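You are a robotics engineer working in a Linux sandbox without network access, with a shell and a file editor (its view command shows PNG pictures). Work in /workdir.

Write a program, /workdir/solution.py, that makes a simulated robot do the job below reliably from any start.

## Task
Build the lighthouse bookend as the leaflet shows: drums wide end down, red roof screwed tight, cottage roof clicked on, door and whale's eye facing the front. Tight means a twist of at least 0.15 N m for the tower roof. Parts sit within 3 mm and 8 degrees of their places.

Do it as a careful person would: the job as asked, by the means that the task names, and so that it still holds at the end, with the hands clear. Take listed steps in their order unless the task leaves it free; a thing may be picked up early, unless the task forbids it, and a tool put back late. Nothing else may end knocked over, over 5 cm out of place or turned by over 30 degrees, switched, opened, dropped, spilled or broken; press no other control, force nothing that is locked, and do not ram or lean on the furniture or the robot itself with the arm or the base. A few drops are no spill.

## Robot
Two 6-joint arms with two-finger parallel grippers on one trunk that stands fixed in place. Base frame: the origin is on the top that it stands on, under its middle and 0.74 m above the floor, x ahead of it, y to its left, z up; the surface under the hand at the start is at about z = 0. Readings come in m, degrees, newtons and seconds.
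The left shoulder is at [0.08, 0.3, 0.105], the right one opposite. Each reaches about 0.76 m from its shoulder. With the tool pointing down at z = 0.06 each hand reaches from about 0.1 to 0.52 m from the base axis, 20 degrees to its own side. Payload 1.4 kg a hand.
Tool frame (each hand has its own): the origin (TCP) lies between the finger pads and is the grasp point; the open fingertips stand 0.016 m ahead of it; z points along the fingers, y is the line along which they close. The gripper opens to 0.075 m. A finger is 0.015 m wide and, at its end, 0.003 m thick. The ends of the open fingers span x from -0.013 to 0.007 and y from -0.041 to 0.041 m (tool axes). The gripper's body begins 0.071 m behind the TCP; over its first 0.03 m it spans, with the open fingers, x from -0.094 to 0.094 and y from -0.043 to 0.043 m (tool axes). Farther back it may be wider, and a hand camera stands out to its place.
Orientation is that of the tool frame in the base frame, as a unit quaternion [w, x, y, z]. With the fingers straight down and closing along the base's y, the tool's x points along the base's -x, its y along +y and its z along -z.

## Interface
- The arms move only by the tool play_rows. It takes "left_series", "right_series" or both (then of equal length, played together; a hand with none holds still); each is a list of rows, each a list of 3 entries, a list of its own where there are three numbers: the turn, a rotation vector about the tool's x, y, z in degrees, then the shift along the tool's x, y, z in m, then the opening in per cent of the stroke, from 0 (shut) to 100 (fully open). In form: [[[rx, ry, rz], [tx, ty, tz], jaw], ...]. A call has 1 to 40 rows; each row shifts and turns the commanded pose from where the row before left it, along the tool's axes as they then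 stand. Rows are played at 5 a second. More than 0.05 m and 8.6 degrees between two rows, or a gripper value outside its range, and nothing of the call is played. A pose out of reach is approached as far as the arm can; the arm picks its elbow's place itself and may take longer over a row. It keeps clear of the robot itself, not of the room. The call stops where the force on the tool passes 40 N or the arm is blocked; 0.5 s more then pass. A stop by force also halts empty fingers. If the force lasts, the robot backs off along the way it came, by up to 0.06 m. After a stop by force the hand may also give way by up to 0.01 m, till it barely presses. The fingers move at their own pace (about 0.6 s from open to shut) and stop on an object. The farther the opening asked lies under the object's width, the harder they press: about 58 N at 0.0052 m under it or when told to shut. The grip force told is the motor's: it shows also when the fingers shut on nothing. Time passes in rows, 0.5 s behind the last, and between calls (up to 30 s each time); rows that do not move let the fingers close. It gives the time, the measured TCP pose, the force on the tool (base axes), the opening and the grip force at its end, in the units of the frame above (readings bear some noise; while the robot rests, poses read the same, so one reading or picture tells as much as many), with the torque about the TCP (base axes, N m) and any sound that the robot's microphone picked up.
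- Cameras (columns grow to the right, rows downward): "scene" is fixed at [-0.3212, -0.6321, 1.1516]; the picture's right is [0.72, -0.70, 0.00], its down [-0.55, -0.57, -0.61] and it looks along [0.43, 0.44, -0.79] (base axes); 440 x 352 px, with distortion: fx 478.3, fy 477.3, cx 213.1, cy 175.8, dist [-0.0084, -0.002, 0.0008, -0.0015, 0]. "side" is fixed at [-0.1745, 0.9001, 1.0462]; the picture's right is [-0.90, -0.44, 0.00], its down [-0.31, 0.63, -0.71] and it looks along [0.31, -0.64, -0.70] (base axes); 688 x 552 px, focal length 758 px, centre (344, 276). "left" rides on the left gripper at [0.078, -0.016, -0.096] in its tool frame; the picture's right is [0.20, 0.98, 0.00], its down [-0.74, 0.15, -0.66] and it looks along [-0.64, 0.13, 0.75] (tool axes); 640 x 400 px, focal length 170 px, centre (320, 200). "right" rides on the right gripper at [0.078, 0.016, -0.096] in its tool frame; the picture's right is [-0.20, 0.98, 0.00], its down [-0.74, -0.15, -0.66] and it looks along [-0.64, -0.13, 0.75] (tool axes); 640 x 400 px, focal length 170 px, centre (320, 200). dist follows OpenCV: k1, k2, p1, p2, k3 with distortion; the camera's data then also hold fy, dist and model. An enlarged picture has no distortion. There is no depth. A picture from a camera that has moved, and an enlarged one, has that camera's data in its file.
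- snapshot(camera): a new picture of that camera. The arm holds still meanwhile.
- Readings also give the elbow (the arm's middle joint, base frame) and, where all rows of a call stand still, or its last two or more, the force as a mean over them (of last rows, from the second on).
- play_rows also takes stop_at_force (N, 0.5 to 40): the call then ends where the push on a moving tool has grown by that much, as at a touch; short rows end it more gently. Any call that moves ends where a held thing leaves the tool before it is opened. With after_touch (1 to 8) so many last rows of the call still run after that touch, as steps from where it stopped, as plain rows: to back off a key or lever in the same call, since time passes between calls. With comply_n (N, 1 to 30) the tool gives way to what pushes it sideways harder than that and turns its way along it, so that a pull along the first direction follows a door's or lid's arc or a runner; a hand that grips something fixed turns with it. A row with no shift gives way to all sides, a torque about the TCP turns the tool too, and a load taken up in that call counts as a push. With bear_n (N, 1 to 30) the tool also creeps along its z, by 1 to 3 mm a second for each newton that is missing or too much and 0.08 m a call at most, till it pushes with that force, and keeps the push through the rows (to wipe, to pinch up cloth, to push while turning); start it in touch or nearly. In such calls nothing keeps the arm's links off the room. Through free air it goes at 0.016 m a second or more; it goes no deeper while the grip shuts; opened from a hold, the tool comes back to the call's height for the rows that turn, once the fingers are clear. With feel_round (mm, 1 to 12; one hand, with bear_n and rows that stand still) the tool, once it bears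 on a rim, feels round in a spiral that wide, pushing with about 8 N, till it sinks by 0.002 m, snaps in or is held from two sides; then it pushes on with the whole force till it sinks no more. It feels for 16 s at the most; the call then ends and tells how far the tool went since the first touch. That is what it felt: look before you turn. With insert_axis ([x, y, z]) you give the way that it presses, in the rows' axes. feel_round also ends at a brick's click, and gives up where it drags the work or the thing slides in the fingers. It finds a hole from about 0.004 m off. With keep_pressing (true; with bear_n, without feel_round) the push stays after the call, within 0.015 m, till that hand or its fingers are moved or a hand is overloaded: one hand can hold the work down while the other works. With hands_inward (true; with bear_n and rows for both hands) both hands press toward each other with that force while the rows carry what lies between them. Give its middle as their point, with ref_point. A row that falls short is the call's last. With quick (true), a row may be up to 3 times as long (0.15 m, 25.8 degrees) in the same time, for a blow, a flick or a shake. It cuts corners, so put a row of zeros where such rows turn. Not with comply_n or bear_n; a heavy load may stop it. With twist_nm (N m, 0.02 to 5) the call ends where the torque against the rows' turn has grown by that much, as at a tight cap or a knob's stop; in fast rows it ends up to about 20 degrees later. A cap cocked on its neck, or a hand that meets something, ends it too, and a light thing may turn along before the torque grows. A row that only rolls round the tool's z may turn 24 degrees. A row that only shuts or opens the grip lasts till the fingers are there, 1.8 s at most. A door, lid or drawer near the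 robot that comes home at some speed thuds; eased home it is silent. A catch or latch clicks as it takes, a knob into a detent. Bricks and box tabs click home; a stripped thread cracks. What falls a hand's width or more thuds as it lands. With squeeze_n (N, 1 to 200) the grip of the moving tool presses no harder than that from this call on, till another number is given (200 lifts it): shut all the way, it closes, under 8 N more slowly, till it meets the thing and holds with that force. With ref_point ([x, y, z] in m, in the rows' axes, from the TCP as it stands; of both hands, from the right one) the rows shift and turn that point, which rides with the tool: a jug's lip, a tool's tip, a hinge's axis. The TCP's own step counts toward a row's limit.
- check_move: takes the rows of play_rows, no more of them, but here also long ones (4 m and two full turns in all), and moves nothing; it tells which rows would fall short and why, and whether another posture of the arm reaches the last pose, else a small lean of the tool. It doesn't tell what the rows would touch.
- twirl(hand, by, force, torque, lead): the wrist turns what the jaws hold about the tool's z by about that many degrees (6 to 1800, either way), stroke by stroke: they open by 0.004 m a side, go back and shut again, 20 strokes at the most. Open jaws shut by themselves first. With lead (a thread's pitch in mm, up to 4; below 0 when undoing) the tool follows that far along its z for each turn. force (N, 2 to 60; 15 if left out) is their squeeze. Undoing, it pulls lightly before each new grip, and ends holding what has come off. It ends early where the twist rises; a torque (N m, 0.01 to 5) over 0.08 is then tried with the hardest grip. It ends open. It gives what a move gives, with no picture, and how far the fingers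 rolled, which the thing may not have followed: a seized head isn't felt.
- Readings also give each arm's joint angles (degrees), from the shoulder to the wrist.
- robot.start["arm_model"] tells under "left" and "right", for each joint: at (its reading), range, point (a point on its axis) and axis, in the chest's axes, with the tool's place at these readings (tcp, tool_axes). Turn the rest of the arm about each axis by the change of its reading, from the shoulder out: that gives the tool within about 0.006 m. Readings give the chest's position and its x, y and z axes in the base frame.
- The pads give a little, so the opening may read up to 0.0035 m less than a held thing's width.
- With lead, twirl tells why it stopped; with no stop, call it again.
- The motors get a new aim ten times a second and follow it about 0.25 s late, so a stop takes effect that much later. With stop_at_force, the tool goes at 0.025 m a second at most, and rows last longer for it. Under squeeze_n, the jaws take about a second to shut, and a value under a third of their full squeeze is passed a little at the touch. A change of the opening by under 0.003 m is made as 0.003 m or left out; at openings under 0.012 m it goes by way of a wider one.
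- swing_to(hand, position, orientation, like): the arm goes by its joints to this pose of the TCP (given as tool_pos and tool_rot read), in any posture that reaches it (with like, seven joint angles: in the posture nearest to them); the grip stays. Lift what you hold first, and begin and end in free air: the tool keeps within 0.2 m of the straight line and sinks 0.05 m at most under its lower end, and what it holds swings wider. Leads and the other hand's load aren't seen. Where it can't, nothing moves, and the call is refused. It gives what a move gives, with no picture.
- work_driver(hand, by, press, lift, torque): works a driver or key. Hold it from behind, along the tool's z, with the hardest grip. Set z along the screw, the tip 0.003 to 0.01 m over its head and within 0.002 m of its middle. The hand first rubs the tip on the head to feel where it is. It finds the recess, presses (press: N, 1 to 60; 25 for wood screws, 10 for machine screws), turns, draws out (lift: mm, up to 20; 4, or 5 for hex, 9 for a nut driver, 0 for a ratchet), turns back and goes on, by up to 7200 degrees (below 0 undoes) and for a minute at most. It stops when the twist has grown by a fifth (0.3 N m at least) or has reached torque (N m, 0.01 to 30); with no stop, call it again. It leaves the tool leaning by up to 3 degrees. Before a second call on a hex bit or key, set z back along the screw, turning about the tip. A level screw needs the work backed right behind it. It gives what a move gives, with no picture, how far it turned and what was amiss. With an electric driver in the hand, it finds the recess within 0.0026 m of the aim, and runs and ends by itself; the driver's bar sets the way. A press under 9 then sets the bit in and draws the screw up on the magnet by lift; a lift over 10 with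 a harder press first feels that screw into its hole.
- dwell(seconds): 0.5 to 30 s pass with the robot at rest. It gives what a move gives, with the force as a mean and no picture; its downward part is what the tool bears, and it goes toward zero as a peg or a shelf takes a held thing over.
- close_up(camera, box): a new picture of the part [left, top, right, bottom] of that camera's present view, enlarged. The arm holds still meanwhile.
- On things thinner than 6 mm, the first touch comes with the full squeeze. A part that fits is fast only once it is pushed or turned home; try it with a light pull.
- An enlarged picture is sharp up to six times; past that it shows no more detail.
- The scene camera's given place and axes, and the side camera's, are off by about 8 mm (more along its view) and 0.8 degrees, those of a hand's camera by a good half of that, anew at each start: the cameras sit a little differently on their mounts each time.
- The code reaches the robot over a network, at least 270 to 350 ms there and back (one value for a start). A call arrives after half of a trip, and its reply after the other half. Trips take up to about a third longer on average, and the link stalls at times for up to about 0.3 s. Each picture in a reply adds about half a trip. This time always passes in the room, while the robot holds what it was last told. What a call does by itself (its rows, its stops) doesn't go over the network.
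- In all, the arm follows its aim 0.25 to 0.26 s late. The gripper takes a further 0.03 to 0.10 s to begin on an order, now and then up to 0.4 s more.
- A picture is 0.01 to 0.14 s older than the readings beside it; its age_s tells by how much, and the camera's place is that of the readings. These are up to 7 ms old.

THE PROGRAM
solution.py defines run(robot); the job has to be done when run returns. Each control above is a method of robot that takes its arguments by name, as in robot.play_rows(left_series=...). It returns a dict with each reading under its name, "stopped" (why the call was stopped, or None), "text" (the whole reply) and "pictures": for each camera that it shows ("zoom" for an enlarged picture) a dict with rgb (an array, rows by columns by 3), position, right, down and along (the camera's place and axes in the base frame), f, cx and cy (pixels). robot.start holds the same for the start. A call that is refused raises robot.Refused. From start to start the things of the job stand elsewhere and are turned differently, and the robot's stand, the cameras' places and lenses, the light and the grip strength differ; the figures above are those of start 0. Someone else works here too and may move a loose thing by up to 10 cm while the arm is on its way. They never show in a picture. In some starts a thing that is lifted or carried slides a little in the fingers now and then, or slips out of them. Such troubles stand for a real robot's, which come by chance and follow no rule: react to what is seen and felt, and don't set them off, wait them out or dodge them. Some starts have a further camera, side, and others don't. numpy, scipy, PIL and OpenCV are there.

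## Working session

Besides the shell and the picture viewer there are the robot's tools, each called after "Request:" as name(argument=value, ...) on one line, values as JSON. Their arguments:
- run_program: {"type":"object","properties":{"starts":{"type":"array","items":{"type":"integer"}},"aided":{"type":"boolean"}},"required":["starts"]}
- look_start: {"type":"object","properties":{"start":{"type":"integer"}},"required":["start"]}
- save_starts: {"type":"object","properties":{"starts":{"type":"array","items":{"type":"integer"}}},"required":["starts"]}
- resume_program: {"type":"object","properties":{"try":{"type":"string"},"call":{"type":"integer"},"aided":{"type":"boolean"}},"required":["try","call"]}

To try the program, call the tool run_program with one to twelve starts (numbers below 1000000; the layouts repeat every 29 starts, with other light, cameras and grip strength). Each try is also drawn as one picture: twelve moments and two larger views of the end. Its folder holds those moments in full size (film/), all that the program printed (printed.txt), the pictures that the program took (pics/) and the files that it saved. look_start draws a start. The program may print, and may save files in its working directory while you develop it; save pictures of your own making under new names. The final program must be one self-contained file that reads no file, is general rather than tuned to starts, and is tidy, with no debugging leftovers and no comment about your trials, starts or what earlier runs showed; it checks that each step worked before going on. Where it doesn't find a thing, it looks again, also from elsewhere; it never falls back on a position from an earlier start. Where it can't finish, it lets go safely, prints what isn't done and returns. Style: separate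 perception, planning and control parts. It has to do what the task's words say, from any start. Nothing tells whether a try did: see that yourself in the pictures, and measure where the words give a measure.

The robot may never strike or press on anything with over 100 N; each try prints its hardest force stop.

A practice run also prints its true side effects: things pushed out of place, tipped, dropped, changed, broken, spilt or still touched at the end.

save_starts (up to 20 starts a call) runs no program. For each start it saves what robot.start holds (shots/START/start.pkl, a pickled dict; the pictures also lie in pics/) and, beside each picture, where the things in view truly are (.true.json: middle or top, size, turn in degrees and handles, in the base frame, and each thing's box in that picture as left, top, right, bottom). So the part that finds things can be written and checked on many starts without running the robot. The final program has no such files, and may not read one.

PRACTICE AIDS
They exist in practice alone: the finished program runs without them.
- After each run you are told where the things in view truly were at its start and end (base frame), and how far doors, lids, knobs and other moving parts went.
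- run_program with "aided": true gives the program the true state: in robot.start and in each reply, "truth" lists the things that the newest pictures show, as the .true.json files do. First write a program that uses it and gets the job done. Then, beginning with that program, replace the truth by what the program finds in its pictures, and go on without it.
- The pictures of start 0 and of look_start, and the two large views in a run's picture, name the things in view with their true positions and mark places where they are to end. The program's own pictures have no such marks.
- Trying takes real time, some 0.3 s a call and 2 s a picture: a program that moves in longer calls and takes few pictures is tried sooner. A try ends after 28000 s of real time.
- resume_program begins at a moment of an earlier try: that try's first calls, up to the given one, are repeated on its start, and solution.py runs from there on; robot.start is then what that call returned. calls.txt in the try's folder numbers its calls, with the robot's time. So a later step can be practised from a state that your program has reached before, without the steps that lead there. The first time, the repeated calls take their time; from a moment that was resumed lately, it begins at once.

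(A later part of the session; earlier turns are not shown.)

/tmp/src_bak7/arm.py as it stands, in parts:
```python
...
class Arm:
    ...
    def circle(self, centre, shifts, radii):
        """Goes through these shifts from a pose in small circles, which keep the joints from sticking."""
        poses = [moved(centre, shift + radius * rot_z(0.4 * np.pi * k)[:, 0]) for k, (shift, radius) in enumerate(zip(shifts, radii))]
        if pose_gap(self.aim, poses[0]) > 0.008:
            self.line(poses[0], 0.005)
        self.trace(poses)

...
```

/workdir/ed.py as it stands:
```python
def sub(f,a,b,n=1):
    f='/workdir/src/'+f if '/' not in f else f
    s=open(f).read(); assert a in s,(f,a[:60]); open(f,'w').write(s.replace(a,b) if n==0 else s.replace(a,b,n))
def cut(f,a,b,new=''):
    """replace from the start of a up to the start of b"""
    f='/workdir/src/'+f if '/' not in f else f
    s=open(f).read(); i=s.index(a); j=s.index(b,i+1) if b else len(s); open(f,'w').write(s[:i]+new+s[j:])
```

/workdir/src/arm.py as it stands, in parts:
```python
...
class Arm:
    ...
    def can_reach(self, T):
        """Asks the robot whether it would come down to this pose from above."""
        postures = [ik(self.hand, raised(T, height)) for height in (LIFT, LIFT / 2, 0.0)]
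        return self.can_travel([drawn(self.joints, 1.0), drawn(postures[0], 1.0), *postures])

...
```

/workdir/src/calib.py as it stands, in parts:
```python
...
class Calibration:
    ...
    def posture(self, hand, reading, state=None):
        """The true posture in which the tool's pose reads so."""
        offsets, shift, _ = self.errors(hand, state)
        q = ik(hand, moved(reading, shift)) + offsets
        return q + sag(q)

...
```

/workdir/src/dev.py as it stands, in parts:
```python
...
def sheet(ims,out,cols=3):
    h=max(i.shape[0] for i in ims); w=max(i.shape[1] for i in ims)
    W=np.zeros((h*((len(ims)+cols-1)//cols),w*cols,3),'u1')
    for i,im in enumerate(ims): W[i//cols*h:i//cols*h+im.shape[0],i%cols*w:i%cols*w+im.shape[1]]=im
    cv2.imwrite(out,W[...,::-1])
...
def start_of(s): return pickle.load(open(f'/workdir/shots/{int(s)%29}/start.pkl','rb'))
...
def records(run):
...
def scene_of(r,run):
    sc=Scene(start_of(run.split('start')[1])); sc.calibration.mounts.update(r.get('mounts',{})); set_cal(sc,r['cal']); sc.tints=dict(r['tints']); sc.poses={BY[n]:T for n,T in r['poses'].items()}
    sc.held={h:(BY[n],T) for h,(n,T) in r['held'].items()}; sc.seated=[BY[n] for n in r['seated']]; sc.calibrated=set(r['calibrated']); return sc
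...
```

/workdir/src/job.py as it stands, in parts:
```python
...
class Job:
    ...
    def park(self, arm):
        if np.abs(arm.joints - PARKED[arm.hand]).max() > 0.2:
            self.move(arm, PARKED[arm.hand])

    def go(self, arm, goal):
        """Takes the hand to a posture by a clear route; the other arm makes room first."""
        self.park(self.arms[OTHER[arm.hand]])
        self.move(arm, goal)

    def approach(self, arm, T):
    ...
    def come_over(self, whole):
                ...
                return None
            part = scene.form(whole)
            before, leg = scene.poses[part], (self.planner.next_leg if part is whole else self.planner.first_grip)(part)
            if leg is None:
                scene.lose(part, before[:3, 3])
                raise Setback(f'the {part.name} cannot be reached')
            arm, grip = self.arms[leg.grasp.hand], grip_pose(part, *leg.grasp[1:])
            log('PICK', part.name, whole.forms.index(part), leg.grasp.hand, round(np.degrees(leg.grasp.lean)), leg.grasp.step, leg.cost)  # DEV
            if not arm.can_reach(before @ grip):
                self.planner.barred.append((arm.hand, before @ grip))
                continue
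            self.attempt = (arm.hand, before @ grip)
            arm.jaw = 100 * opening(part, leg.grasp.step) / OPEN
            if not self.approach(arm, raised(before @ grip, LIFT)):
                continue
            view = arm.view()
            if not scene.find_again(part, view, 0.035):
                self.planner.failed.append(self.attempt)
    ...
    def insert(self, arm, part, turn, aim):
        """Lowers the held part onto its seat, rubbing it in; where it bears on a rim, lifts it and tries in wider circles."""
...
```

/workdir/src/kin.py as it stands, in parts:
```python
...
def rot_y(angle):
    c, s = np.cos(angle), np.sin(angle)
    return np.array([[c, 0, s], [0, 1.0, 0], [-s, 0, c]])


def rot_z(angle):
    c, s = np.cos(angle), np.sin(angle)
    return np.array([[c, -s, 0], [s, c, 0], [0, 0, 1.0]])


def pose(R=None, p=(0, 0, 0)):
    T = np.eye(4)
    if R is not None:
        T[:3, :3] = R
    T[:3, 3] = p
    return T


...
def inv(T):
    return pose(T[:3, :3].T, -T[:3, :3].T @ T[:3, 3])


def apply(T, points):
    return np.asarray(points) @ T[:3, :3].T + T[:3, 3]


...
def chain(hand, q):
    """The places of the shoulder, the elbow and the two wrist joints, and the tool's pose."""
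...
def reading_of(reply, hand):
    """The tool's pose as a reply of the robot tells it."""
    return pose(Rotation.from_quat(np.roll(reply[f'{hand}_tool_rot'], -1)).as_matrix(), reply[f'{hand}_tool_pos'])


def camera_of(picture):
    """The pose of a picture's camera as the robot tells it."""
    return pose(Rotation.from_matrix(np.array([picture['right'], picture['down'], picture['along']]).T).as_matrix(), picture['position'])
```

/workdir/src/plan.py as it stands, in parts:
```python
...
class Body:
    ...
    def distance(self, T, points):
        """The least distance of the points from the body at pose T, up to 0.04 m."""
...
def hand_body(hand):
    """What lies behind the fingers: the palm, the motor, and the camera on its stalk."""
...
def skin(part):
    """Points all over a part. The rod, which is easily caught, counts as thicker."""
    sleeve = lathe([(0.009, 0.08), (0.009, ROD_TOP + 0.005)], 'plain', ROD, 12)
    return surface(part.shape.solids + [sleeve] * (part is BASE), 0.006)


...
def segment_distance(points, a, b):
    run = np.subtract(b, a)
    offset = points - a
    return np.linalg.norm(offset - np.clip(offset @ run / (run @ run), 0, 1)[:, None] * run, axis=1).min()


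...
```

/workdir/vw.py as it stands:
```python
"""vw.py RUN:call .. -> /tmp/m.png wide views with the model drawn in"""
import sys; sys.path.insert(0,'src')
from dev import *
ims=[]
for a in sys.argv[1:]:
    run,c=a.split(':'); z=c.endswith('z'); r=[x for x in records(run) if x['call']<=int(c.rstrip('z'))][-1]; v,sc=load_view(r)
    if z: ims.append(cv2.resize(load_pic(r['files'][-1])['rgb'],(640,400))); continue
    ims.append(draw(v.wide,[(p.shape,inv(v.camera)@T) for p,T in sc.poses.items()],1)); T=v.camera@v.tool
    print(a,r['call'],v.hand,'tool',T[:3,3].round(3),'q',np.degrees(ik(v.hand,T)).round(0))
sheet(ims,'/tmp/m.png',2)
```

```bash
cd /workdir && python - <<'E'
from ed import *
sub('job.py',"""            if not arm.can_reach(before @ grip):
                self.planner.barred""","""            self.park(self.arms[OTHER[arm.hand]])
            if not arm.can_reach(before @ grip):
                self.planner.barred""")
E
cat lg; cat sm; ./sm 048; grep -n "aim" runs/048_start98/log.txt | awk '{print $1,$2,$(NF-9),$(NF-8),$(NF-7),$(NF-6),$(NF-5)}' | uniq -f2 | head -30
```

```text
#!/bin/bash
# lg RUN [from to]
f=/workdir/runs/$1/log.txt
awk -v a=${2:-0} -v b=${3:-99999} '$1>=a && $1<=b' $f | sed -e 's/true [^t]*true/T/' -e 's/{"[a-z]* joints allow[^]]*]/{/' -e 's/  */ /g' | cut -c1-${W:-200}
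#!/bin/bash
# sm RUN : short summary of every start of a run
for d in /workdir/runs/$1*; do f=$d/log.txt; echo "== $(basename $d) picks $(grep -c PICK $f) aims $(grep -c ' aim ' $f) strokes $(grep -c stroke $f) end $(tail -1 $f | cut -c1-11)"; grep -E "SETBACK|LOST|HUNT|base put anew \[|still pushing|   stop|HEARD [^s]" $f | grep -v "stop.*torque" | cut -c1-${W:-130} | head -${N:-8}; done
== 048_start80 picks 90 aims 29 strokes 0 end  663 1144.0
 313  426.7    stop stopped in row 5 (left hand): the held thing left the tool; the commanded pose is now the measured one []
 313  426.7 SETBACK the rock disc has slipped from the fingers
 314  428.9 LOST rock disc 0.00 true [0.114, -0.048, 0.007] 151.0
 315  430.4 HUNT rock disc [ 0.11 -0.05  0.  ]
 495  692.7    stop stopped in row 6 (right hand): the held thing left the tool; the commanded pose is now the measured one []
 495  692.7 SETBACK the large white drum has slipped from the fingers
 496  694.4 LOST large white drum 0.00 true [0.284, 0.096, 0.018] -106.0
 497  695.8 HUNT large white drum [0.28 0.1  0.  ]
== 048_start88 picks 13 aims 64 strokes 14 end  833 1180.2
== 048_start89 picks 22 aims 61 strokes 16 end  862 1239.5
== 048_start90 picks 47 aims 0 strokes 0 end  531  787.6
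== 048_start91 picks 14 aims 62 strokes 12 end  801 1186.6
== 048_start92 picks 15 aims 81 strokes 17 end  998 1466.9
== 048_start93 picks 26 aims 72 strokes 14 end  950 1476.2
== 048_start98 picks 46 aims 68 strokes 14 end 1047 1594.3
 508  784.4 SETBACK the fingers do not get beside the rock disc
103: 296 true [0.248, 0.124, 0.083] -161.0
211: 535 true [0.257, 0.117, 0.083] -162.0
337: 835 true [0.256, 0.117, 0.083] -162.0
358: 885 true [0.257, 0.117, 0.083] -162.0
```

```bash
cd /workdir && W=190 ./lg 048_start98 380 540 | grep -v "check\|near" | head -70; for s in 88 89 91 92 93 98; do echo $s; grep "check" runs/048_start$s/log.txt | sed -e 's/.*(row [0-9]*: //' -e 's/;.*//' | sort | uniq -c; done
```

```text
 382 563.5 look cottage roof 0 0.94 True [-0.5 0.8 -0.1 deg | 1.6 2.6 -3.0 mm] true [0.359, -0.104, 0.017] -114.0
 382 563.5 PICK cottage roof 0 right 10 0 2.11
 391 580.6 look cottage roof 0 0.99 True [0.3 0.0 0.1 deg | 1.1 1.8 1.6 mm] true [0.359, -0.104, 0.017] -114.0
 395 583.4 look cottage roof 0 0.96 True [0.2 0.1 0.1 deg | 0.5 0.5 0.0 mm] true [0.359, -0.104, 0.017] -114.0
 399 589.7 at part 0.33 [0.5 -0.2 -0.4 deg | 0.1 0.3 -0.2 mm] [ 0.6 -0.7 1. ]
 400 591.5 gripped 37.40 28.20 [0.2 -0.2 -0.4 deg | 0.3 1.0 0.6 mm]
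 416 612.8 set down [0.4 -0.0 0.5 deg | -1.1 3.3 -3.8 mm]
 420 616.0 look cottage roof 0 0.99 True [-1.2 -0.4 -0.0 deg | 1.2 -1.4 -0.7 mm] true [0.397, -0.212, 0.017] 150.0
 420 616.0 PICK cottage roof 0 right 5 6 0.81
 425 622.3 look cottage roof 0 1.00 True [-0.0 -0.3 -0.1 deg | -1.8 1.6 0.1 mm] true [0.397, -0.212, 0.017] 150.0
 429 625.3 look cottage roof 0 1.00 True [-0.2 -0.0 0.0 deg | -0.2 0.3 -0.2 mm] true [0.397, -0.212, 0.017] 150.0
 432 630.4 at part 1.25 [0.6 -0.3 -0.4 deg | -1.0 0.0 -0.7 mm] [1.3 0.6 2.2]
 433 632.2 gripped 49.70 27.00 [0.4 -0.3 -0.1 deg | -0.5 -0.3 0.7 mm]
 436 634.4 PUT 0.86
 445 643.6 aim 0.80 [0.8 1.0 0.3 deg | -1.8 1.3 30.7 mm] entry 6 T [0.196, 0.077, 0.091] -161.0
 448 648.7 aim 0.79 [-0.1 0.2 0.2 deg | 0.5 -0.1 15.0 mm] entry 6 T [0.193, 0.078, 0.075] -161.0
 451 653.2 aim 0.78 [0.3 0.1 0.1 deg | 0.1 0.8 10.6 mm] entry 6 T [0.194, 0.078, 0.071] -161.0
 454 657.8 aim 0.78 [-0.1 0.0 0.2 deg | -0.7 -0.0 9.8 mm] entry 6 T [0.194, 0.079, 0.07] -161.0
 457 666.1 aim 0.80 [-0.5 0.7 0.2 deg | -1.4 -1.4 7.4 mm] entry 6 T [0.194, 0.08, 0.068] -161.0
 460 674.5 aim 0.78 [-0.8 0.9 0.2 deg | -1.4 -1.4 7.4 mm] entry 6 T [0.194, 0.08, 0.068] -161.0
 465 682.2 aim 0.78 [0.3 0.2 -0.1 deg | 1.4 -0.4 14.8 mm] entry 6 T [0.192, 0.078, 0.075] -161.0
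 468 686.8 aim 0.80 [0.1 0.2 0.0 deg | 0.1 -1.0 13.3 mm] entry 6 T [0.193, 0.079, 0.074] -161.0
 471 691.2 aim 0.81 [0.2 0.4 -0.1 deg | 0.5 -0.1 6.3 mm] entry 6 T [0.193, 0.078, 0.067] -161.0
 474 699.7 aim 0.82 [-0.3 0.2 -0.0 deg | -0.3 -0.6 2.8 mm] entry 6 T [0.194, 0.078, 0.064] -161.0
 476 704.0 pressed 6 [2.1 4.3 5.7]
 479 705.2 aim 0.88 [-0.2 0.2 -0.1 deg | 0.3 0.1 1.9 mm] entry 6 T [0.194, 0.077, 0.063] -161.0
 480 709.5 HEARD snap
 480 709.5 pressed 22 [ 0. -0.1 17.6]
 483 710.7 aim 0.81 [-0.8 1.2 0.0 deg | 0.5 0.2 1.0 mm] entry 6 T [0.193, 0.077, 0.062] -161.0
 488 714.8 SEAT cottage roof 0.80 0.99 [-0.5 0.2 -0.2 deg | 0.2 -0.0 0.3 mm] true [0.194, 0.078, 0.061] -161.0
 488 714.8 PICK rock disc 0 left 15 7 5.48
 489 714.8 PICK rock disc 0 left -25 19 5.73
 490 714.8 PICK rock disc 0 left 20 18 5.75
 491 714.8 PICK rock disc 0 left 5 7 5.77
 492 714.8 PICK rock disc 0 left -15 3 5.87
 502 777.2 look rock disc 0 0.84 True [0.1 0.5 -0.0 deg | -4.1 3.0 -3.7 mm] true [0.172, 0.305, 0.007] -40.0
 506 780.7 look rock disc 0 0.88 True [0.2 0.9 0.0 deg | 0.6 0.5 -0.3 mm] true [0.172, 0.305, 0.007] -40.0
 508 784.4 at part 10.01 [0.1 -0.1 0.2 deg | 1.9 -1.5 -9.7 mm] [ 2. 0.6 10.7]
 508 784.4 SETBACK the fingers do not get beside the rock disc
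 509 787.0 PICK rock disc 0 left 0 17 6.17
 510 787.0 PICK rock disc 0 left -35 19 7.35
 519 816.9 look rock disc 0 0.71 True [1.0 0.3 -0.0 deg | 1.1 2.4 0.6 mm] true [0.172, 0.305, 0.007] -40.0
 523 820.3 look rock disc 0 0.89 True [0.6 0.6 0.0 deg | 0.8 -0.5 0.8 mm] true [0.172, 0.305, 0.007] -40.0
 526 825.2 at part 0.85 [0.1 0.5 0.2 deg | 0.6 0.1 0.6 mm] [-1. -0.9 1.3]
 527 827.2 gripped 52.20 28.70 [0.1 0.5 0.2 deg | 0.1 -0.4 1.2 mm]
 530 829.4 PUT 0.73
 535 839.4 aim 0.93 [-0.6 0.7 -0.0 deg | 7.6 -10.6 162.7 mm] entry 142 T [0.273, 0.115, 0.193] -141.0
 539 844.6 aim 0.94 [-1.0 -0.2 0.0 deg | 0.9 -1.2 153.0 mm] entry 142 T [0.282, 0.109, 0.184] -141.0
88
89
     10 the arm would meet the other arm
91
      1 the arm would meet the other arm
92
93
     12 the arm would meet the other arm
98
     24 the arm would meet the other arm
      4 the arm would meet the robot's body
```

```bash
cd /workdir && cat src/dev.py src/log.py; ls runs/048_start98 | head; sed -n '486,540p' runs/048_start98/calls.txt | cut -c1-140
```

```text
from plan import *
import pickle,glob,json,time
np.set_printoptions(precision=2,suppress=True,linewidth=200)
DM=np.array([57.3,57.3,57.3,1e3,1e3,1e3])
def draw(pic,things,k=1,others=(),col=(255,0,255)):
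    im=cv2.resize(pic.rgb.astype('u1'),None,fx=k,fy=k,interpolation=cv2.INTER_CUBIC)
    for sh,T in things:
        X,uv,n,s=outline(sh,T,pic,others,count=500,spacing=3)
        for u in (uv+0.5)*k-0.5: cv2.circle(im,(int(round(u[0]*8)),int(round(u[1]*8))),6,col,-1,cv2.LINE_AA,3)
    return im
def sheet(ims,out,cols=3):
    h=max(i.shape[0] for i in ims); w=max(i.shape[1] for i in ims)
    W=np.zeros((h*((len(ims)+cols-1)//cols),w*cols,3),'u1')
    for i,im in enumerate(ims): W[i//cols*h:i//cols*h+im.shape[0],i%cols*w:i%cols*w+im.shape[1]]=im
    cv2.imwrite(out,W[...,::-1])
def unpack(p):
    p=dict(p); p['rgb']=cv2.imdecode(p['rgb'],1); return p
def truth_of(s):
    return {x['name']:x for x in json.load(open(glob.glob(f'/workdir/shots/{s%29}/pics/*scene.true.json')[0]))['things']}
SURVEYS=[29,32,34,37,40,44,47,48,50,52,56]
def survey(s):
    log=pickle.load(open(f'/workdir/runs/011_start{s}/survey.pkl','rb'))
    for L in log: L['wide']=unpack(L['wide']); L['tiles']=[unpack(t) for t in L['tiles']]
    return log
NAMES={'base':'bookend base','whale':'toy whale','cottage':'toy cottage'}
def true_pose(TR,part):
    t=TR[NAMES.get(part.name,part.name)]
    T=upright(*t['centre'][:2],t['foot_top_z'][0],np.radians(t['yaw']))
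    return T@pose(None,[-.0024,0,0]) if part is WHALE else T
def camera_mount(hand):
    side = 1 if hand == 'left' else -1
    axes = [[0.2028 * side, -0.7385, -0.643], [0.9792, 0.153 * side, 0.1331 * side], [0, -0.6566, 0.7542]]
    return pose(Rotation.from_matrix(axes).as_matrix(), [0.078, -0.016 * side, -0.0957])
MOUNTS={h:camera_mount(h) for h in HANDS}
def start_of(s): return pickle.load(open(f'/workdir/shots/{int(s)%29}/start.pkl','rb'))
START0=start_of(0)
class Replay:
    """offline stand-in for the robot's cameras"""
    n=0
    def __init__(s,L): s.L=L
    def snapshot(s,camera): return {'pictures':{camera:s.L['wide']}}
    def close_up(s,camera,box):
        Replay.n+=1; w=s.L['wide']; k=min(640/(box[2]-box[0]),max([3.0]+[t['f']/w['f'] for t in s.L['tiles']])); W,H=int((box[2]-box[0])*k),int((box[3]-box[1])*k); f=w['f']*k; cx=(w['cx']-box[0])*k; cy=(w['cy']-box[1])*k
        out=np.zeros((H,W,3),'u1')
        for t in [w]+s.L['tiles']:
            a=f/t['f']; M=np.array([[a,0,cx-.5-a*(t['cx']-.5)],[0,a,cy-.5-a*(t['cy']-.5)]])
            g=1 if t is w else np.mean(w['rgb'][max(0,int(w['cy']-t['cy']*w['f']/t['f'])):,max(0,int(w['cx']-t['cx']*w['f']/t['f'])):][:int(400*w['f']/t['f']),:int(640*w['f']/t['f'])])/t['rgb'].mean()
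            cv2.warpAffine(np.clip(t['rgb']*g,0,255).astype('u1'),M,(W,H),out,cv2.INTER_LINEAR,cv2.BORDER_TRANSPARENT)
        return {'pictures':{'zoom':dict(rgb=out,f=f,cx=cx,cy=cy)}}

def true_scene(s):
    TR=truth_of(s); sc=Scene(START0); sc.poses={p:true_pose(TR,p) for p in [BASE]+PARTS}; sc.calibrated=set(HANDS)
    v=sc.ground.votes; v[0]=1
    for n,t in TR.items():
        if 'tray' in n or 'leaflet' in n:
            T=upright(*t['centre'][:2],0,np.radians(t.get('yaw',0))); L=apply(inv(T),at_height(GROUND,0.0)); d=np.maximum(np.abs(L[...,0])-t['size'][0]/2,np.abs(L[...,1])-t['size'][1]/2)
            v[:,d<0]=np.array([0,0,1.])[:,None]
            if 'tray' in n: v[:,d<-.008]=np.array([0,1.,0])[:,None]
    return sc

import scene as _scene, log as _log, os
BY={p.name:p for p in [BASE]+PARTS}
def offline():
    _scene.record=lambda *a:None; _scene.log=lambda *a:None; _scene.keep=lambda *a:None; _scene.check_mount=lambda *a:None; _scene.sighting=lambda *a:None
def records(run):
    run=f'/workdir/runs/{run}'; out=[]
    files=[f for f in sorted(glob.glob(run+'/pics/*.png'),key=lambda f:int(os.path.basename(f).split('_')[0])) if not os.path.basename(f).startswith('000')]
    with open(run+'/views.pkl','rb') as f:
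        while True:
            try: out.append(pickle.load(f))
            except EOFError: break
    for a,b in zip(out,out[1:]+[dict(pic=len(files))]): a['files']=files[a['pic']:b['pic']]
    return out
def load_pic(f):
    d=json.load(open(f[:-3]+'json')); d['rgb']=cv2.imread(f)[...,::-1]; return d
def set_cal(sc,cal):
    st,C=cal; c=sc.calibration
    if len(st)==27:
        idx=np.r_[0:6,9:15,15:21,24:30,30:33]; c.state[idx]=st; c.covariance[:]=np.eye(33)*1e-8; c.covariance[np.ix_(idx,idx)]=C
        for h in HANDS: c.state[c.OWN[h]][6:9]-=c.errors(h)[1]
    else: c.state,c.covariance=st,C
def load_view(r):
    offline(); sc=Scene(START0); sc.calibration.mounts={**MOUNTS,**r.get('mounts',{})}; set_cal(sc,r['cal']); sc.tints=dict(r['tints']); sc.poses={BY[n]:T for n,T in r['poses'].items()}
    sc.held={h:(BY[n],T) for h,(n,T) in r['held'].items()}; sc.seated=[BY[n] for n in r['seated']]; sc.calibrated=set(r['calibrated'])
    P=[load_pic(f) for f in r['files']]
    return View(Replay(dict(reading=r.get('reading'),wide=P[0],tiles=sorted(P[1:],key=lambda p:p['f']))),r['hand'],r['gap'],sc),sc
def at_call(run,call):
    return load_view([r for r in records(run) if r['call']<=call][-1])
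def scene_of(r,run):
    sc=Scene(start_of(run.split('start')[1])); sc.calibration.mounts.update(r.get('mounts',{})); set_cal(sc,r['cal']); sc.tints=dict(r['tints']); sc.poses={BY[n]:T for n,T in r['poses'].items()}
    sc.held={h:(BY[n],T) for h,(n,T) in r['held'].items()}; sc.seated=[BY[n] for n in r['seated']]; sc.calibrated=set(r['calibrated']); return sc
def scene_at(run,call):
    R=records(run); sc=scene_of([r for r in R if r['call']>call][0],run)
    V=[x['votes'] for x in R if 'votes' in x and x['call']<=call+30]
    if V: sc.ground.votes=V[-1].astype(float)
    return sc
import numpy as np, cv2, time, pickle
from kin import inv
np.set_printoptions(precision=2,suppress=True,linewidth=220)
class L: last=0; robot=None; n=0; t=0.0; truth={}; calls=0; text=''; pics=0
def log(*a):
    with open('log.txt','a') as f: print('%4d %6.1f'%(L.calls,L.t),*[('%.2f'%x if isinstance(x,float) else x) for x in a],file=f)
def mm(T):
    from kin import twist
    d=twist(T); return '[%s deg | %s mm]'%(' '.join('%.1f'%v for v in np.degrees(d[:3])),' '.join('%.1f'%v for v in d[3:]*1e3))
def keep(name,pic,things,others=()):
    from dev import draw
    L.n+=1; cv2.imwrite('d%03d_%s.jpg'%(L.n,name.replace(' ','_')),draw(pic,things,1,others)[...,::-1],[1,88])
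class Spy:
    def __init__(s,robot): s.r=robot; s.start=robot.start; s.Refused=robot.Refused; L.truth={x['name']:x for x in robot.start.get('truth',[])}
    def __getattr__(s,n):
        def f(**k):
            r=getattr(s.r,n)(**k); L.calls+=1; L.pics+=n in('snapshot','close_up'); L.t=r.get('t',L.t); L.text=r.get('text','')
            for x in r.get('truth',[]) or []: L.truth[x['name']]=x
            if r.get('heard'): log('  HEARD',r['heard'])
            return r
        return f

def record(view,gap):
    sc=view.scene
    with open('views.pkl','ab') as f: pickle.dump(dict(pic=L.pics-1,call=L.calls,hand=view.hand,gap=gap,reading=view.reading,mounts=sc.calibration.mounts,cal=(sc.calibration.state,sc.calibration.covariance),tints=sc.tints,poses={p.name:T for p,T in sc.poses.items()},held={h:(p.name,T) for h,(p,T) in sc.held.items()},seated=[p.name for p in sc.seated],calibrated=sc.calibrated,truth=L.truth,**({'votes':sc.ground.votes.astype('f4')} if not sc.held and L.calls-L.last>25 and not setattr(L,'last',L.calls) else {})),f)
def tru(name):
    t=L.truth.get({'base':'bookend base','whale':'toy whale','cottage':'toy cottage'}.get(name,name))
    return '' if not t else 'true %s %s'%(t['centre'],t.get('yaw'))

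def extra(r):
    return {k:v for k,v in r.items() if not k.startswith(('left_','right_','chest')) and k not in('t','text','pictures','truth') and v is not None and 'joints allow' not in k and 'stop' not in k}

def check_mount(view,arm):
    from kin import inv
    if getattr(L,'mounts',0): log('  mount',view.hand,mm(inv(arm.reading)@view.reading))

def sighting(view,part,fit):
    t=L.truth.get({'base':'bookend base','whale':'toy whale','cottage':'toy cottage'}.get(part.name,part.name))
    with open('sight.pkl','ab') as f: pickle.dump(dict(call=L.calls,hand=view.hand,reading=view.reading,part=part.name,T=fit.T,info=fit.information,q=fit.quality,true=t,mount=inv(view.tool),held=view.hand in view.scene.held,cam=view.camera),f)
calls.txt
d001_look_whale.jpg
d002_look_whale.jpg
d003_near_whale.jpg
d004_near_whale.jpg
d005_look_whale.jpg
d006_look_whale.jpg
d007_look_whale.jpg
d008_near_whale.jpg
d009_near_whale.jpg
486 715.1 s snapshot
487 715.6 s close_up
488 716.2 s close_up
489 725.2 s check_move
490 734.3 s check_move
491 743.7 s check_move
492 753.5 s check_move
493 762.9 s check_move
494 764.0 s check_move
495 771.0 s play_rows
496 771.4 s check_move
497 773.8 s play_rows
498 774.1 s snapshot
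499 774.6 s check_move
500 777.2 s play_rows
501 777.5 s snapshot
502 778.0 s close_up
503 778.9 s check_move
504 780.7 s play_rows
505 781.0 s snapshot
506 781.5 s close_up
507 782.8 s play_rows
508 784.4 s play_rows
509 787.0 s play_rows
510 796.6 s check_move
511 806.2 s check_move
512 806.6 s check_move
513 811.4 s play_rows
514 811.8 s snapshot
515 812.3 s close_up
516 813.7 s check_move
517 816.9 s play_rows
518 817.3 s snapshot
519 817.7 s close_up
520 818.7 s check_move
521 820.3 s play_rows
522 820.6 s snapshot
523 821.1 s close_up
524 822.4 s play_rows
525 824.0 s play_rows
526 825.2 s play_rows
527 827.2 s play_rows
528 829.4 s play_rows
529 829.8 s snapshot
530 830.2 s close_up
531 832.7 s check_move
532 839.4 s play_rows
533 839.7 s snapshot
534 840.1 s close_up
535 840.8 s close_up
536 844.6 s play_rows
537 845.0 s snapshot
538 845.5 s close_up
539 846.4 s close_up
540 850.0 s play_rows
```

```bash
cd /workdir && python - <<'E'
import sys; sys.path.insert(0,'src')
from dev import *
for r in records('048_start98'):
    if 480<r['call']<540: print(r['call'],r['truth']['bookend base']['centre'],r['truth']['bookend base']['yaw'],r['truth']['rock disc']['centre'])
E
python vw.py 048_start98:517 048_start98:521 048_start98:529 048_start98:533
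```

```text
482 [0.248, 0.124, 0.083] -161.0 [0.172, 0.305, 0.007]
486 [0.248, 0.124, 0.083] -161.0 [0.172, 0.305, 0.007]
498 [0.248, 0.124, 0.083] -161.0 [0.172, 0.305, 0.007]
501 [0.248, 0.124, 0.083] -161.0 [0.172, 0.305, 0.007]
505 [0.248, 0.124, 0.083] -161.0 [0.172, 0.305, 0.007]
514 [0.248, 0.124, 0.083] -161.0 [0.172, 0.305, 0.007]
518 [0.248, 0.124, 0.083] -161.0 [0.172, 0.305, 0.007]
522 [0.256, 0.118, 0.083] -162.0 [0.172, 0.305, 0.007]
529 [0.257, 0.117, 0.083] -162.0 [0.172, 0.305, 0.054]
533 [0.257, 0.117, 0.083] -162.0 [0.273, 0.115, 0.193]
537 [0.257, 0.117, 0.083] -162.0 [0.282, 0.109, 0.184]
048_start98:517 514 left tool [0.21 0.2  0.23] q [-42. -25.  10.  84.   0.  28.]
048_start98:521 518 left tool [0.17 0.3  0.08] q [-41.  -5.  44.  78.  18.  29.]
048_start98:529 529 left tool [0.17 0.3  0.07] q [-41.  -1.  46.  76.  19.  29.]
048_start98:533 533 left tool [0.27 0.11 0.21] q [-68. -17.  23.  72.  32. 112.]
```

View /tmp/m.png

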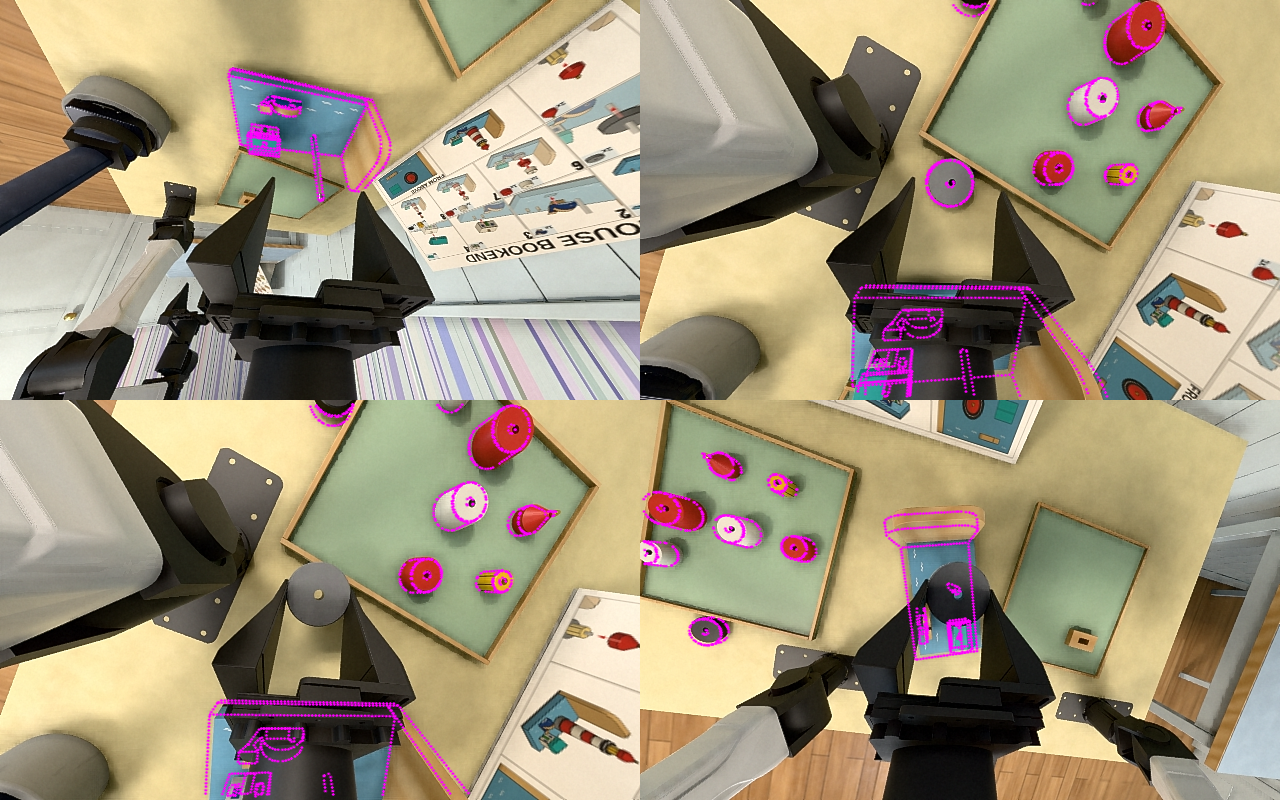

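```bash
cd /workdir && cat src/kin.py && python - <<'E'
import sys; sys.path.insert(0,'src')
from dev import *
R=records('048_start98')
for r in R:
    if r['call'] in (518,522,529):
        sc=scene_of([x for x in R if x['call']==518][0],'048_start98')
        q=sc.calibration.posture('left',r['reading']); pts,T=chain('left',q)
        B=sc.poses[BASE]; S=apply(B,skin(BASE))
        print(r['call'],np.degrees(q),T[:3,3]); print(np.array(pts))
        print('body',hand_body('left').distance(T,S),'fore-wrist',segment_distance(S,pts[2],pts[3]),'elbow-fore',segment_distance(S,pts[1],pts[2]))
        tip=apply(B,np.array([*ROD,ROD_TOP])); print('rod tip',tip,'in tool',apply(inv(T),tip)*1e3)
E
```

```text
import numpy as np
from scipy.spatial.transform import Rotation

UP = np.array([0.0, 0.0, 1.0])


def unit(v):
    v = np.asarray(v, float)
    return v / np.linalg.norm(v, axis=-1, keepdims=True)


def rot(vector):
    return Rotation.from_rotvec(vector).as_matrix()


def rotvec(R):
    return Rotation.from_matrix(R).as_rotvec()


def rot_x(angle):
    c, s = np.cos(angle), np.sin(angle)
    return np.array([[1.0, 0, 0], [0, c, -s], [0, s, c]])


def rot_y(angle):
    c, s = np.cos(angle), np.sin(angle)
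    return np.array([[c, 0, s], [0, 1.0, 0], [-s, 0, c]])


def rot_z(angle):
    c, s = np.cos(angle), np.sin(angle)
    return np.array([[c, -s, 0], [s, c, 0], [0, 0, 1.0]])


def pose(R=None, p=(0, 0, 0)):
    T = np.eye(4)
    if R is not None:
        T[:3, :3] = R
    T[:3, 3] = p
    return T


def upright(x, y, z, yaw):
    return pose(rot_z(yaw), [x, y, z])


def yaw_of(T):
    return float(np.arctan2(T[1, 0], T[0, 0]))


def moved(T, by):
    return pose(T[:3, :3], T[:3, 3] + by)


def raised(T, height):
    return moved(T, height * UP)


def backed(T, distance):
    return moved(T, -distance * T[:3, 2])


def at_height(xy, z):
    return np.concatenate([xy, np.broadcast_to(z, xy.shape[:-1])[..., None]], -1)


def inv(T):
    return pose(T[:3, :3].T, -T[:3, :3].T @ T[:3, 3])


def apply(T, points):
    return np.asarray(points) @ T[:3, :3].T + T[:3, 3]


def twist(T):
    """A pose as six numbers: its turn and its shift."""
    return np.concatenate([rotvec(T[:3, :3]), T[:3, 3]])


def nudge(T, change):
    return T @ pose(rot(change[:3]), change[3:])


def pose_gap(A, B):
    """How far two poses are apart, a radian counting as 0.1 m."""
    return float(np.linalg.norm(twist(inv(A) @ B) * [0.1, 0.1, 0.1, 1, 1, 1]))


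def adjoint(T):
    """Carries a small motion (turn, shift) from the frame T into the frame that T is given in."""
    R, p = T[:3, :3], T[:3, 3]
    return np.block([[R, np.zeros((3, 3))], [np.cross(p, R.T).T, R]])


# A posture is six angles: turntable, shoulder, elbow, wrist pitch, wrist yaw and roll.
HANDS, OTHER = ('left', 'right'), {'left': 'right', 'right': 'left'}
ROOT = {'left': np.array([0.06, 0.3, 0.105]), 'right': np.array([0.06, -0.3, 0.105])}
SHOULDER, UPPER_ARM, FOREARM, WRIST, TOOL = np.array([[0.02, 0, 0], [0, 0, 0.264], [0.245, 0, 0.06], [0.074, 0, 0],
                                                      [0.1663, 0, -0.044]])
TOOL_AXES = rot_y(np.pi / 2)
STRAIGHT = -np.arctan2(FOREARM[0], FOREARM[2])
LOWEST = np.array([*np.radians([-148, -88]), STRAIGHT, *np.radians([-88, -88, -118])])
HIGHEST = np.radians([148, 118, 85, 88, 88, 118])


def tool_rot(heading, lean):
    """Fingers down, leaning by `lean` towards `heading`, the camera on the far side from it."""
    return rot_z(heading) @ rot_y(np.pi - lean)


def chain(hand, q):
    """The places of the shoulder, the elbow and the two wrist joints, and the tool's pose."""
    R, places = np.eye(3), [ROOT[hand]]
    for turn, angle, link in zip((rot_z, rot_y, rot_y, rot_y), q, (SHOULDER, UPPER_ARM, FOREARM, WRIST)):
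        R = R @ turn(angle)
        places.append(places[-1] + R @ link)
    R = R @ rot_z(q[4]) @ rot_x(q[5])
    return places[1:], pose(R @ TOOL_AXES, places[-1] + R @ TOOL)


def fk(hand, q):
    return chain(hand, q)[1]


def ik(hand, T):
    """The posture for a pose of the tool. Out of reach, its elbow is bent back beyond straight."""
    R = T[:3, :3] @ TOOL_AXES.T
    x, y, z = T[:3, 3] - R @ TOOL - ROOT[hand]
    azimuth = np.arctan2(y, x)
    M = rot_z(-azimuth) @ R
    pitch = np.arctan2(-M[2, 0], M[0, 0])
    out, up = np.hypot(x, y) - SHOULDER[0] - WRIST[0] * np.cos(pitch), z + WRIST[0] * np.sin(pitch)
    upper, fore = UPPER_ARM[2], np.hypot(FOREARM[0], FOREARM[2])
    cosine = (out ** 2 + up ** 2 - upper ** 2 - fore ** 2) / (2 * upper * fore)
    bend = np.arccos(max(cosine, -1)) if cosine <= 1 else -np.arccosh(cosine)
    shoulder = np.arctan2(out, up) - np.arctan2(fore * np.sin(bend), upper + fore * np.cos(bend))
    return np.array([azimuth, shoulder, bend + STRAIGHT, pitch - shoulder - bend - STRAIGHT,
                     np.arcsin(np.clip(M[1, 0], -1, 1)), np.arctan2(-M[1, 2], M[1, 1])])


def margin(q):
    """How far a posture is from the nearest joint limit."""
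    return float(np.minimum(q - LOWEST, HIGHEST - q).min())


def reading_of(reply, hand):
    """The tool's pose as a reply of the robot tells it."""
    return pose(Rotation.from_quat(np.roll(reply[f'{hand}_tool_rot'], -1)).as_matrix(), reply[f'{hand}_tool_pos'])


def camera_of(picture):
    """The pose of a picture's camera as the robot tells it."""
    return pose(Rotation.from_matrix(np.array([picture['right'], picture['down'], picture['along']]).T).as_matrix(), picture['position'])
518 [-41.37  -4.83  44.23  77.91  18.42  28.76] [0.17 0.3  0.08]
[[0.08 0.29 0.1 ]
 [0.06 0.3  0.37]
 [0.23 0.15 0.26]
 [0.2  0.17 0.19]]
body 0.04 fore-wrist 0.08436722266966383 elbow-fore 0.10093160826765618
rod tip [0.27 0.11 0.17] in tool [-124.11   50.91 -183.58]
522 [-40.9    2.7   49.9   67.72  18.66  28.94] [0.17 0.3  0.04]
[[0.08 0.29 0.1 ]
 [0.08 0.28 0.37]
 [0.23 0.15 0.21]
 [0.2  0.17 0.15]]
body 0.017741948 fore-wrist 0.05951058292542444 elbow-fore 0.060516051404563544
rod tip [0.27 0.11 0.17] in tool [ -96.25   49.84 -226.9 ]
529 [-40.64  -1.32  45.82  76.09  18.83  29.4 ] [0.17 0.3  0.07]
[[0.08 0.29 0.1 ]
 [0.07 0.29 0.37]
 [0.24 0.15 0.24]
 [0.21 0.17 0.18]]
body 0.03370209 fore-wrist 0.07304356978119596 elbow-fore 0.08189164669024998
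rod tip [0.27 0.11 0.17] in tool [-112.23   48.67 -202.65]
```

```bash
cd /workdir && python - <<'E'
import sys; sys.path.insert(0,'src')
from dev import *
R=records('048_start98')
r=[x for x in R if x['call']==522][0]
sc=scene_of([x for x in R if x['call']==518][0],'048_start98')
q=sc.calibration.posture('left',r['reading']); pts,T=chain('left',q)
R4=rot_z(q[0])@rot_y(q[1]+q[2]+q[3]); F=pose(R4,pts[3])
B=sc.poses[BASE]; tip=apply(B,np.array([*ROD,ROD_TOP]))
print('tip in link4 (origin wrist yaw joint)',apply(inv(F),tip)*1e3, apply(inv(F),tip+[.008,-.006,0])*1e3)
# overlay on side picture
import json
for s in (0,):
    st=start_of(s); p=st['pictures']['side']; C=camera_of(p); k=3
    im=cv2.resize(p['rgb'].astype('u1'),None,fx=k,fy=k,interpolation=cv2.INTER_CUBIC).copy()
    def px(X):
        L=apply(inv(C),X); return ((p['f']*L[...,:2]/L[...,2:]+[p['cx'],p['cy']])*k).astype(int)
    for h in HANDS:
        q=ik(h,reading_of(st,h)); pts,T=chain(h,q); R4=rot_z(q[0])@rot_y(q[1]+q[2]+q[3]); F=pose(R4,pts[3])
        for a in pts: cv2.circle(im,tuple(px(a)),4,(255,0,0),-1)
        for d in range(0,101,20):
            cv2.circle(im,tuple(px(apply(F,np.array([0,0,d/1e3])))),3,(0,0,255),-1)
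            cv2.circle(im,tuple(px(apply(F,np.array([0,d/1e3,0])))),3,(0,255,0),-1)
    cv2.imwrite('/tmp/m.png',im[200:1300,500:1900,::-1])
E
```

```text
tip in link4 (origin wrist yaw joint) [-63.28  -2.02  69.84] [-68.31  -1.31  78.45]
```

View /tmp/m.png

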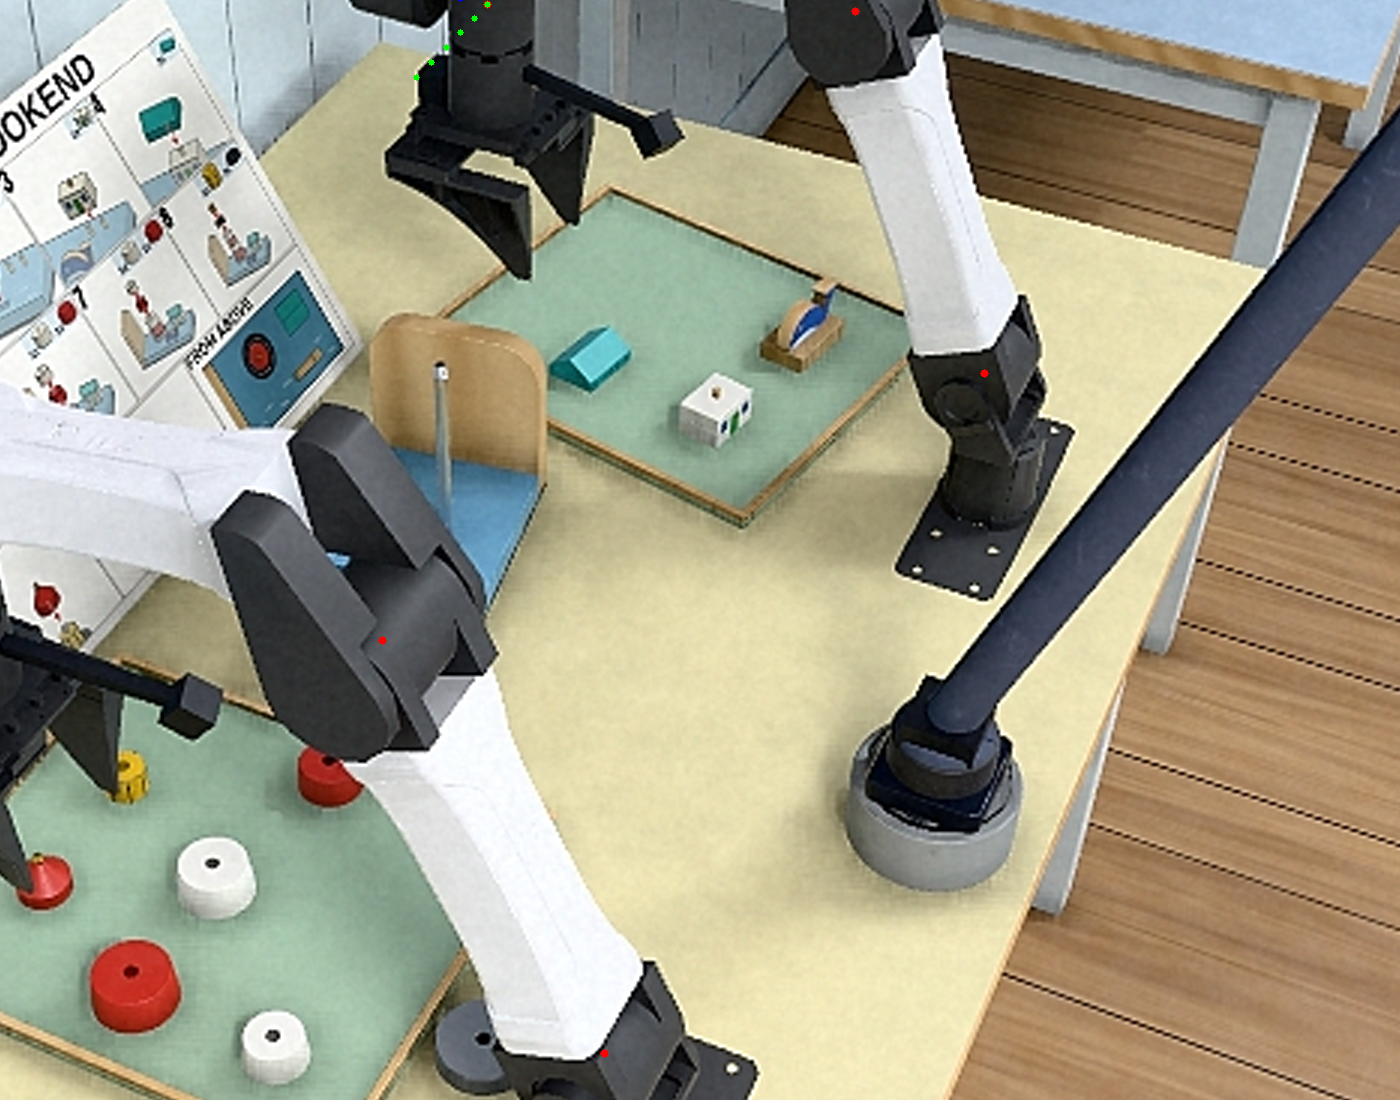

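```bash
cd /workdir && cat > /tmp/wr.py <<'E'
import sys; sys.path.insert(0,'/workdir/src')
from dev import *
ims=[]
for s,cam,h in ((0,'side','right'),(0,'scene','left'),(0,'scene','right'),(0,'side','left')):
    st=start_of(s); p=st['pictures'][cam]; C=camera_of(p); k=4 if cam=='side' else 7
    im=cv2.resize(np.clip(255*(p['rgb']/255.)**0.55,0,255).astype('u1'),None,fx=k,fy=k,interpolation=cv2.INTER_CUBIC).copy()
    def px(X):
        L=apply(inv(C),X); return ((p['f']*L[...,:2]/L[...,2:]+[p['cx'],p['cy']])*k).astype(int)
    q=ik(h,reading_of(st,h)); pts,T=chain(h,q); R4=rot_z(q[0])@rot_y(q[1]+q[2]+q[3]); F=pose(R4,pts[3])
    for a in pts: cv2.circle(im,tuple(px(a)),4,(255,0,0),-1)
    for d in range(0,101,20):
        cv2.circle(im,tuple(px(apply(F,np.array([0,0,d/1e3])))),3,(0,0,255),-1)
        cv2.circle(im,tuple(px(apply(F,np.array([0,d/1e3,0])))),3,(0,255,0),-1)
    u,v=px(pts[3]); im=np.pad(im,((300,300),(300,300),(0,0))); ims.append(im[v+50:v+550,u:u+600])
sheet(ims,'/tmp/m.png',2)
E
python /tmp/wr.py
```

```text
(no output)
```

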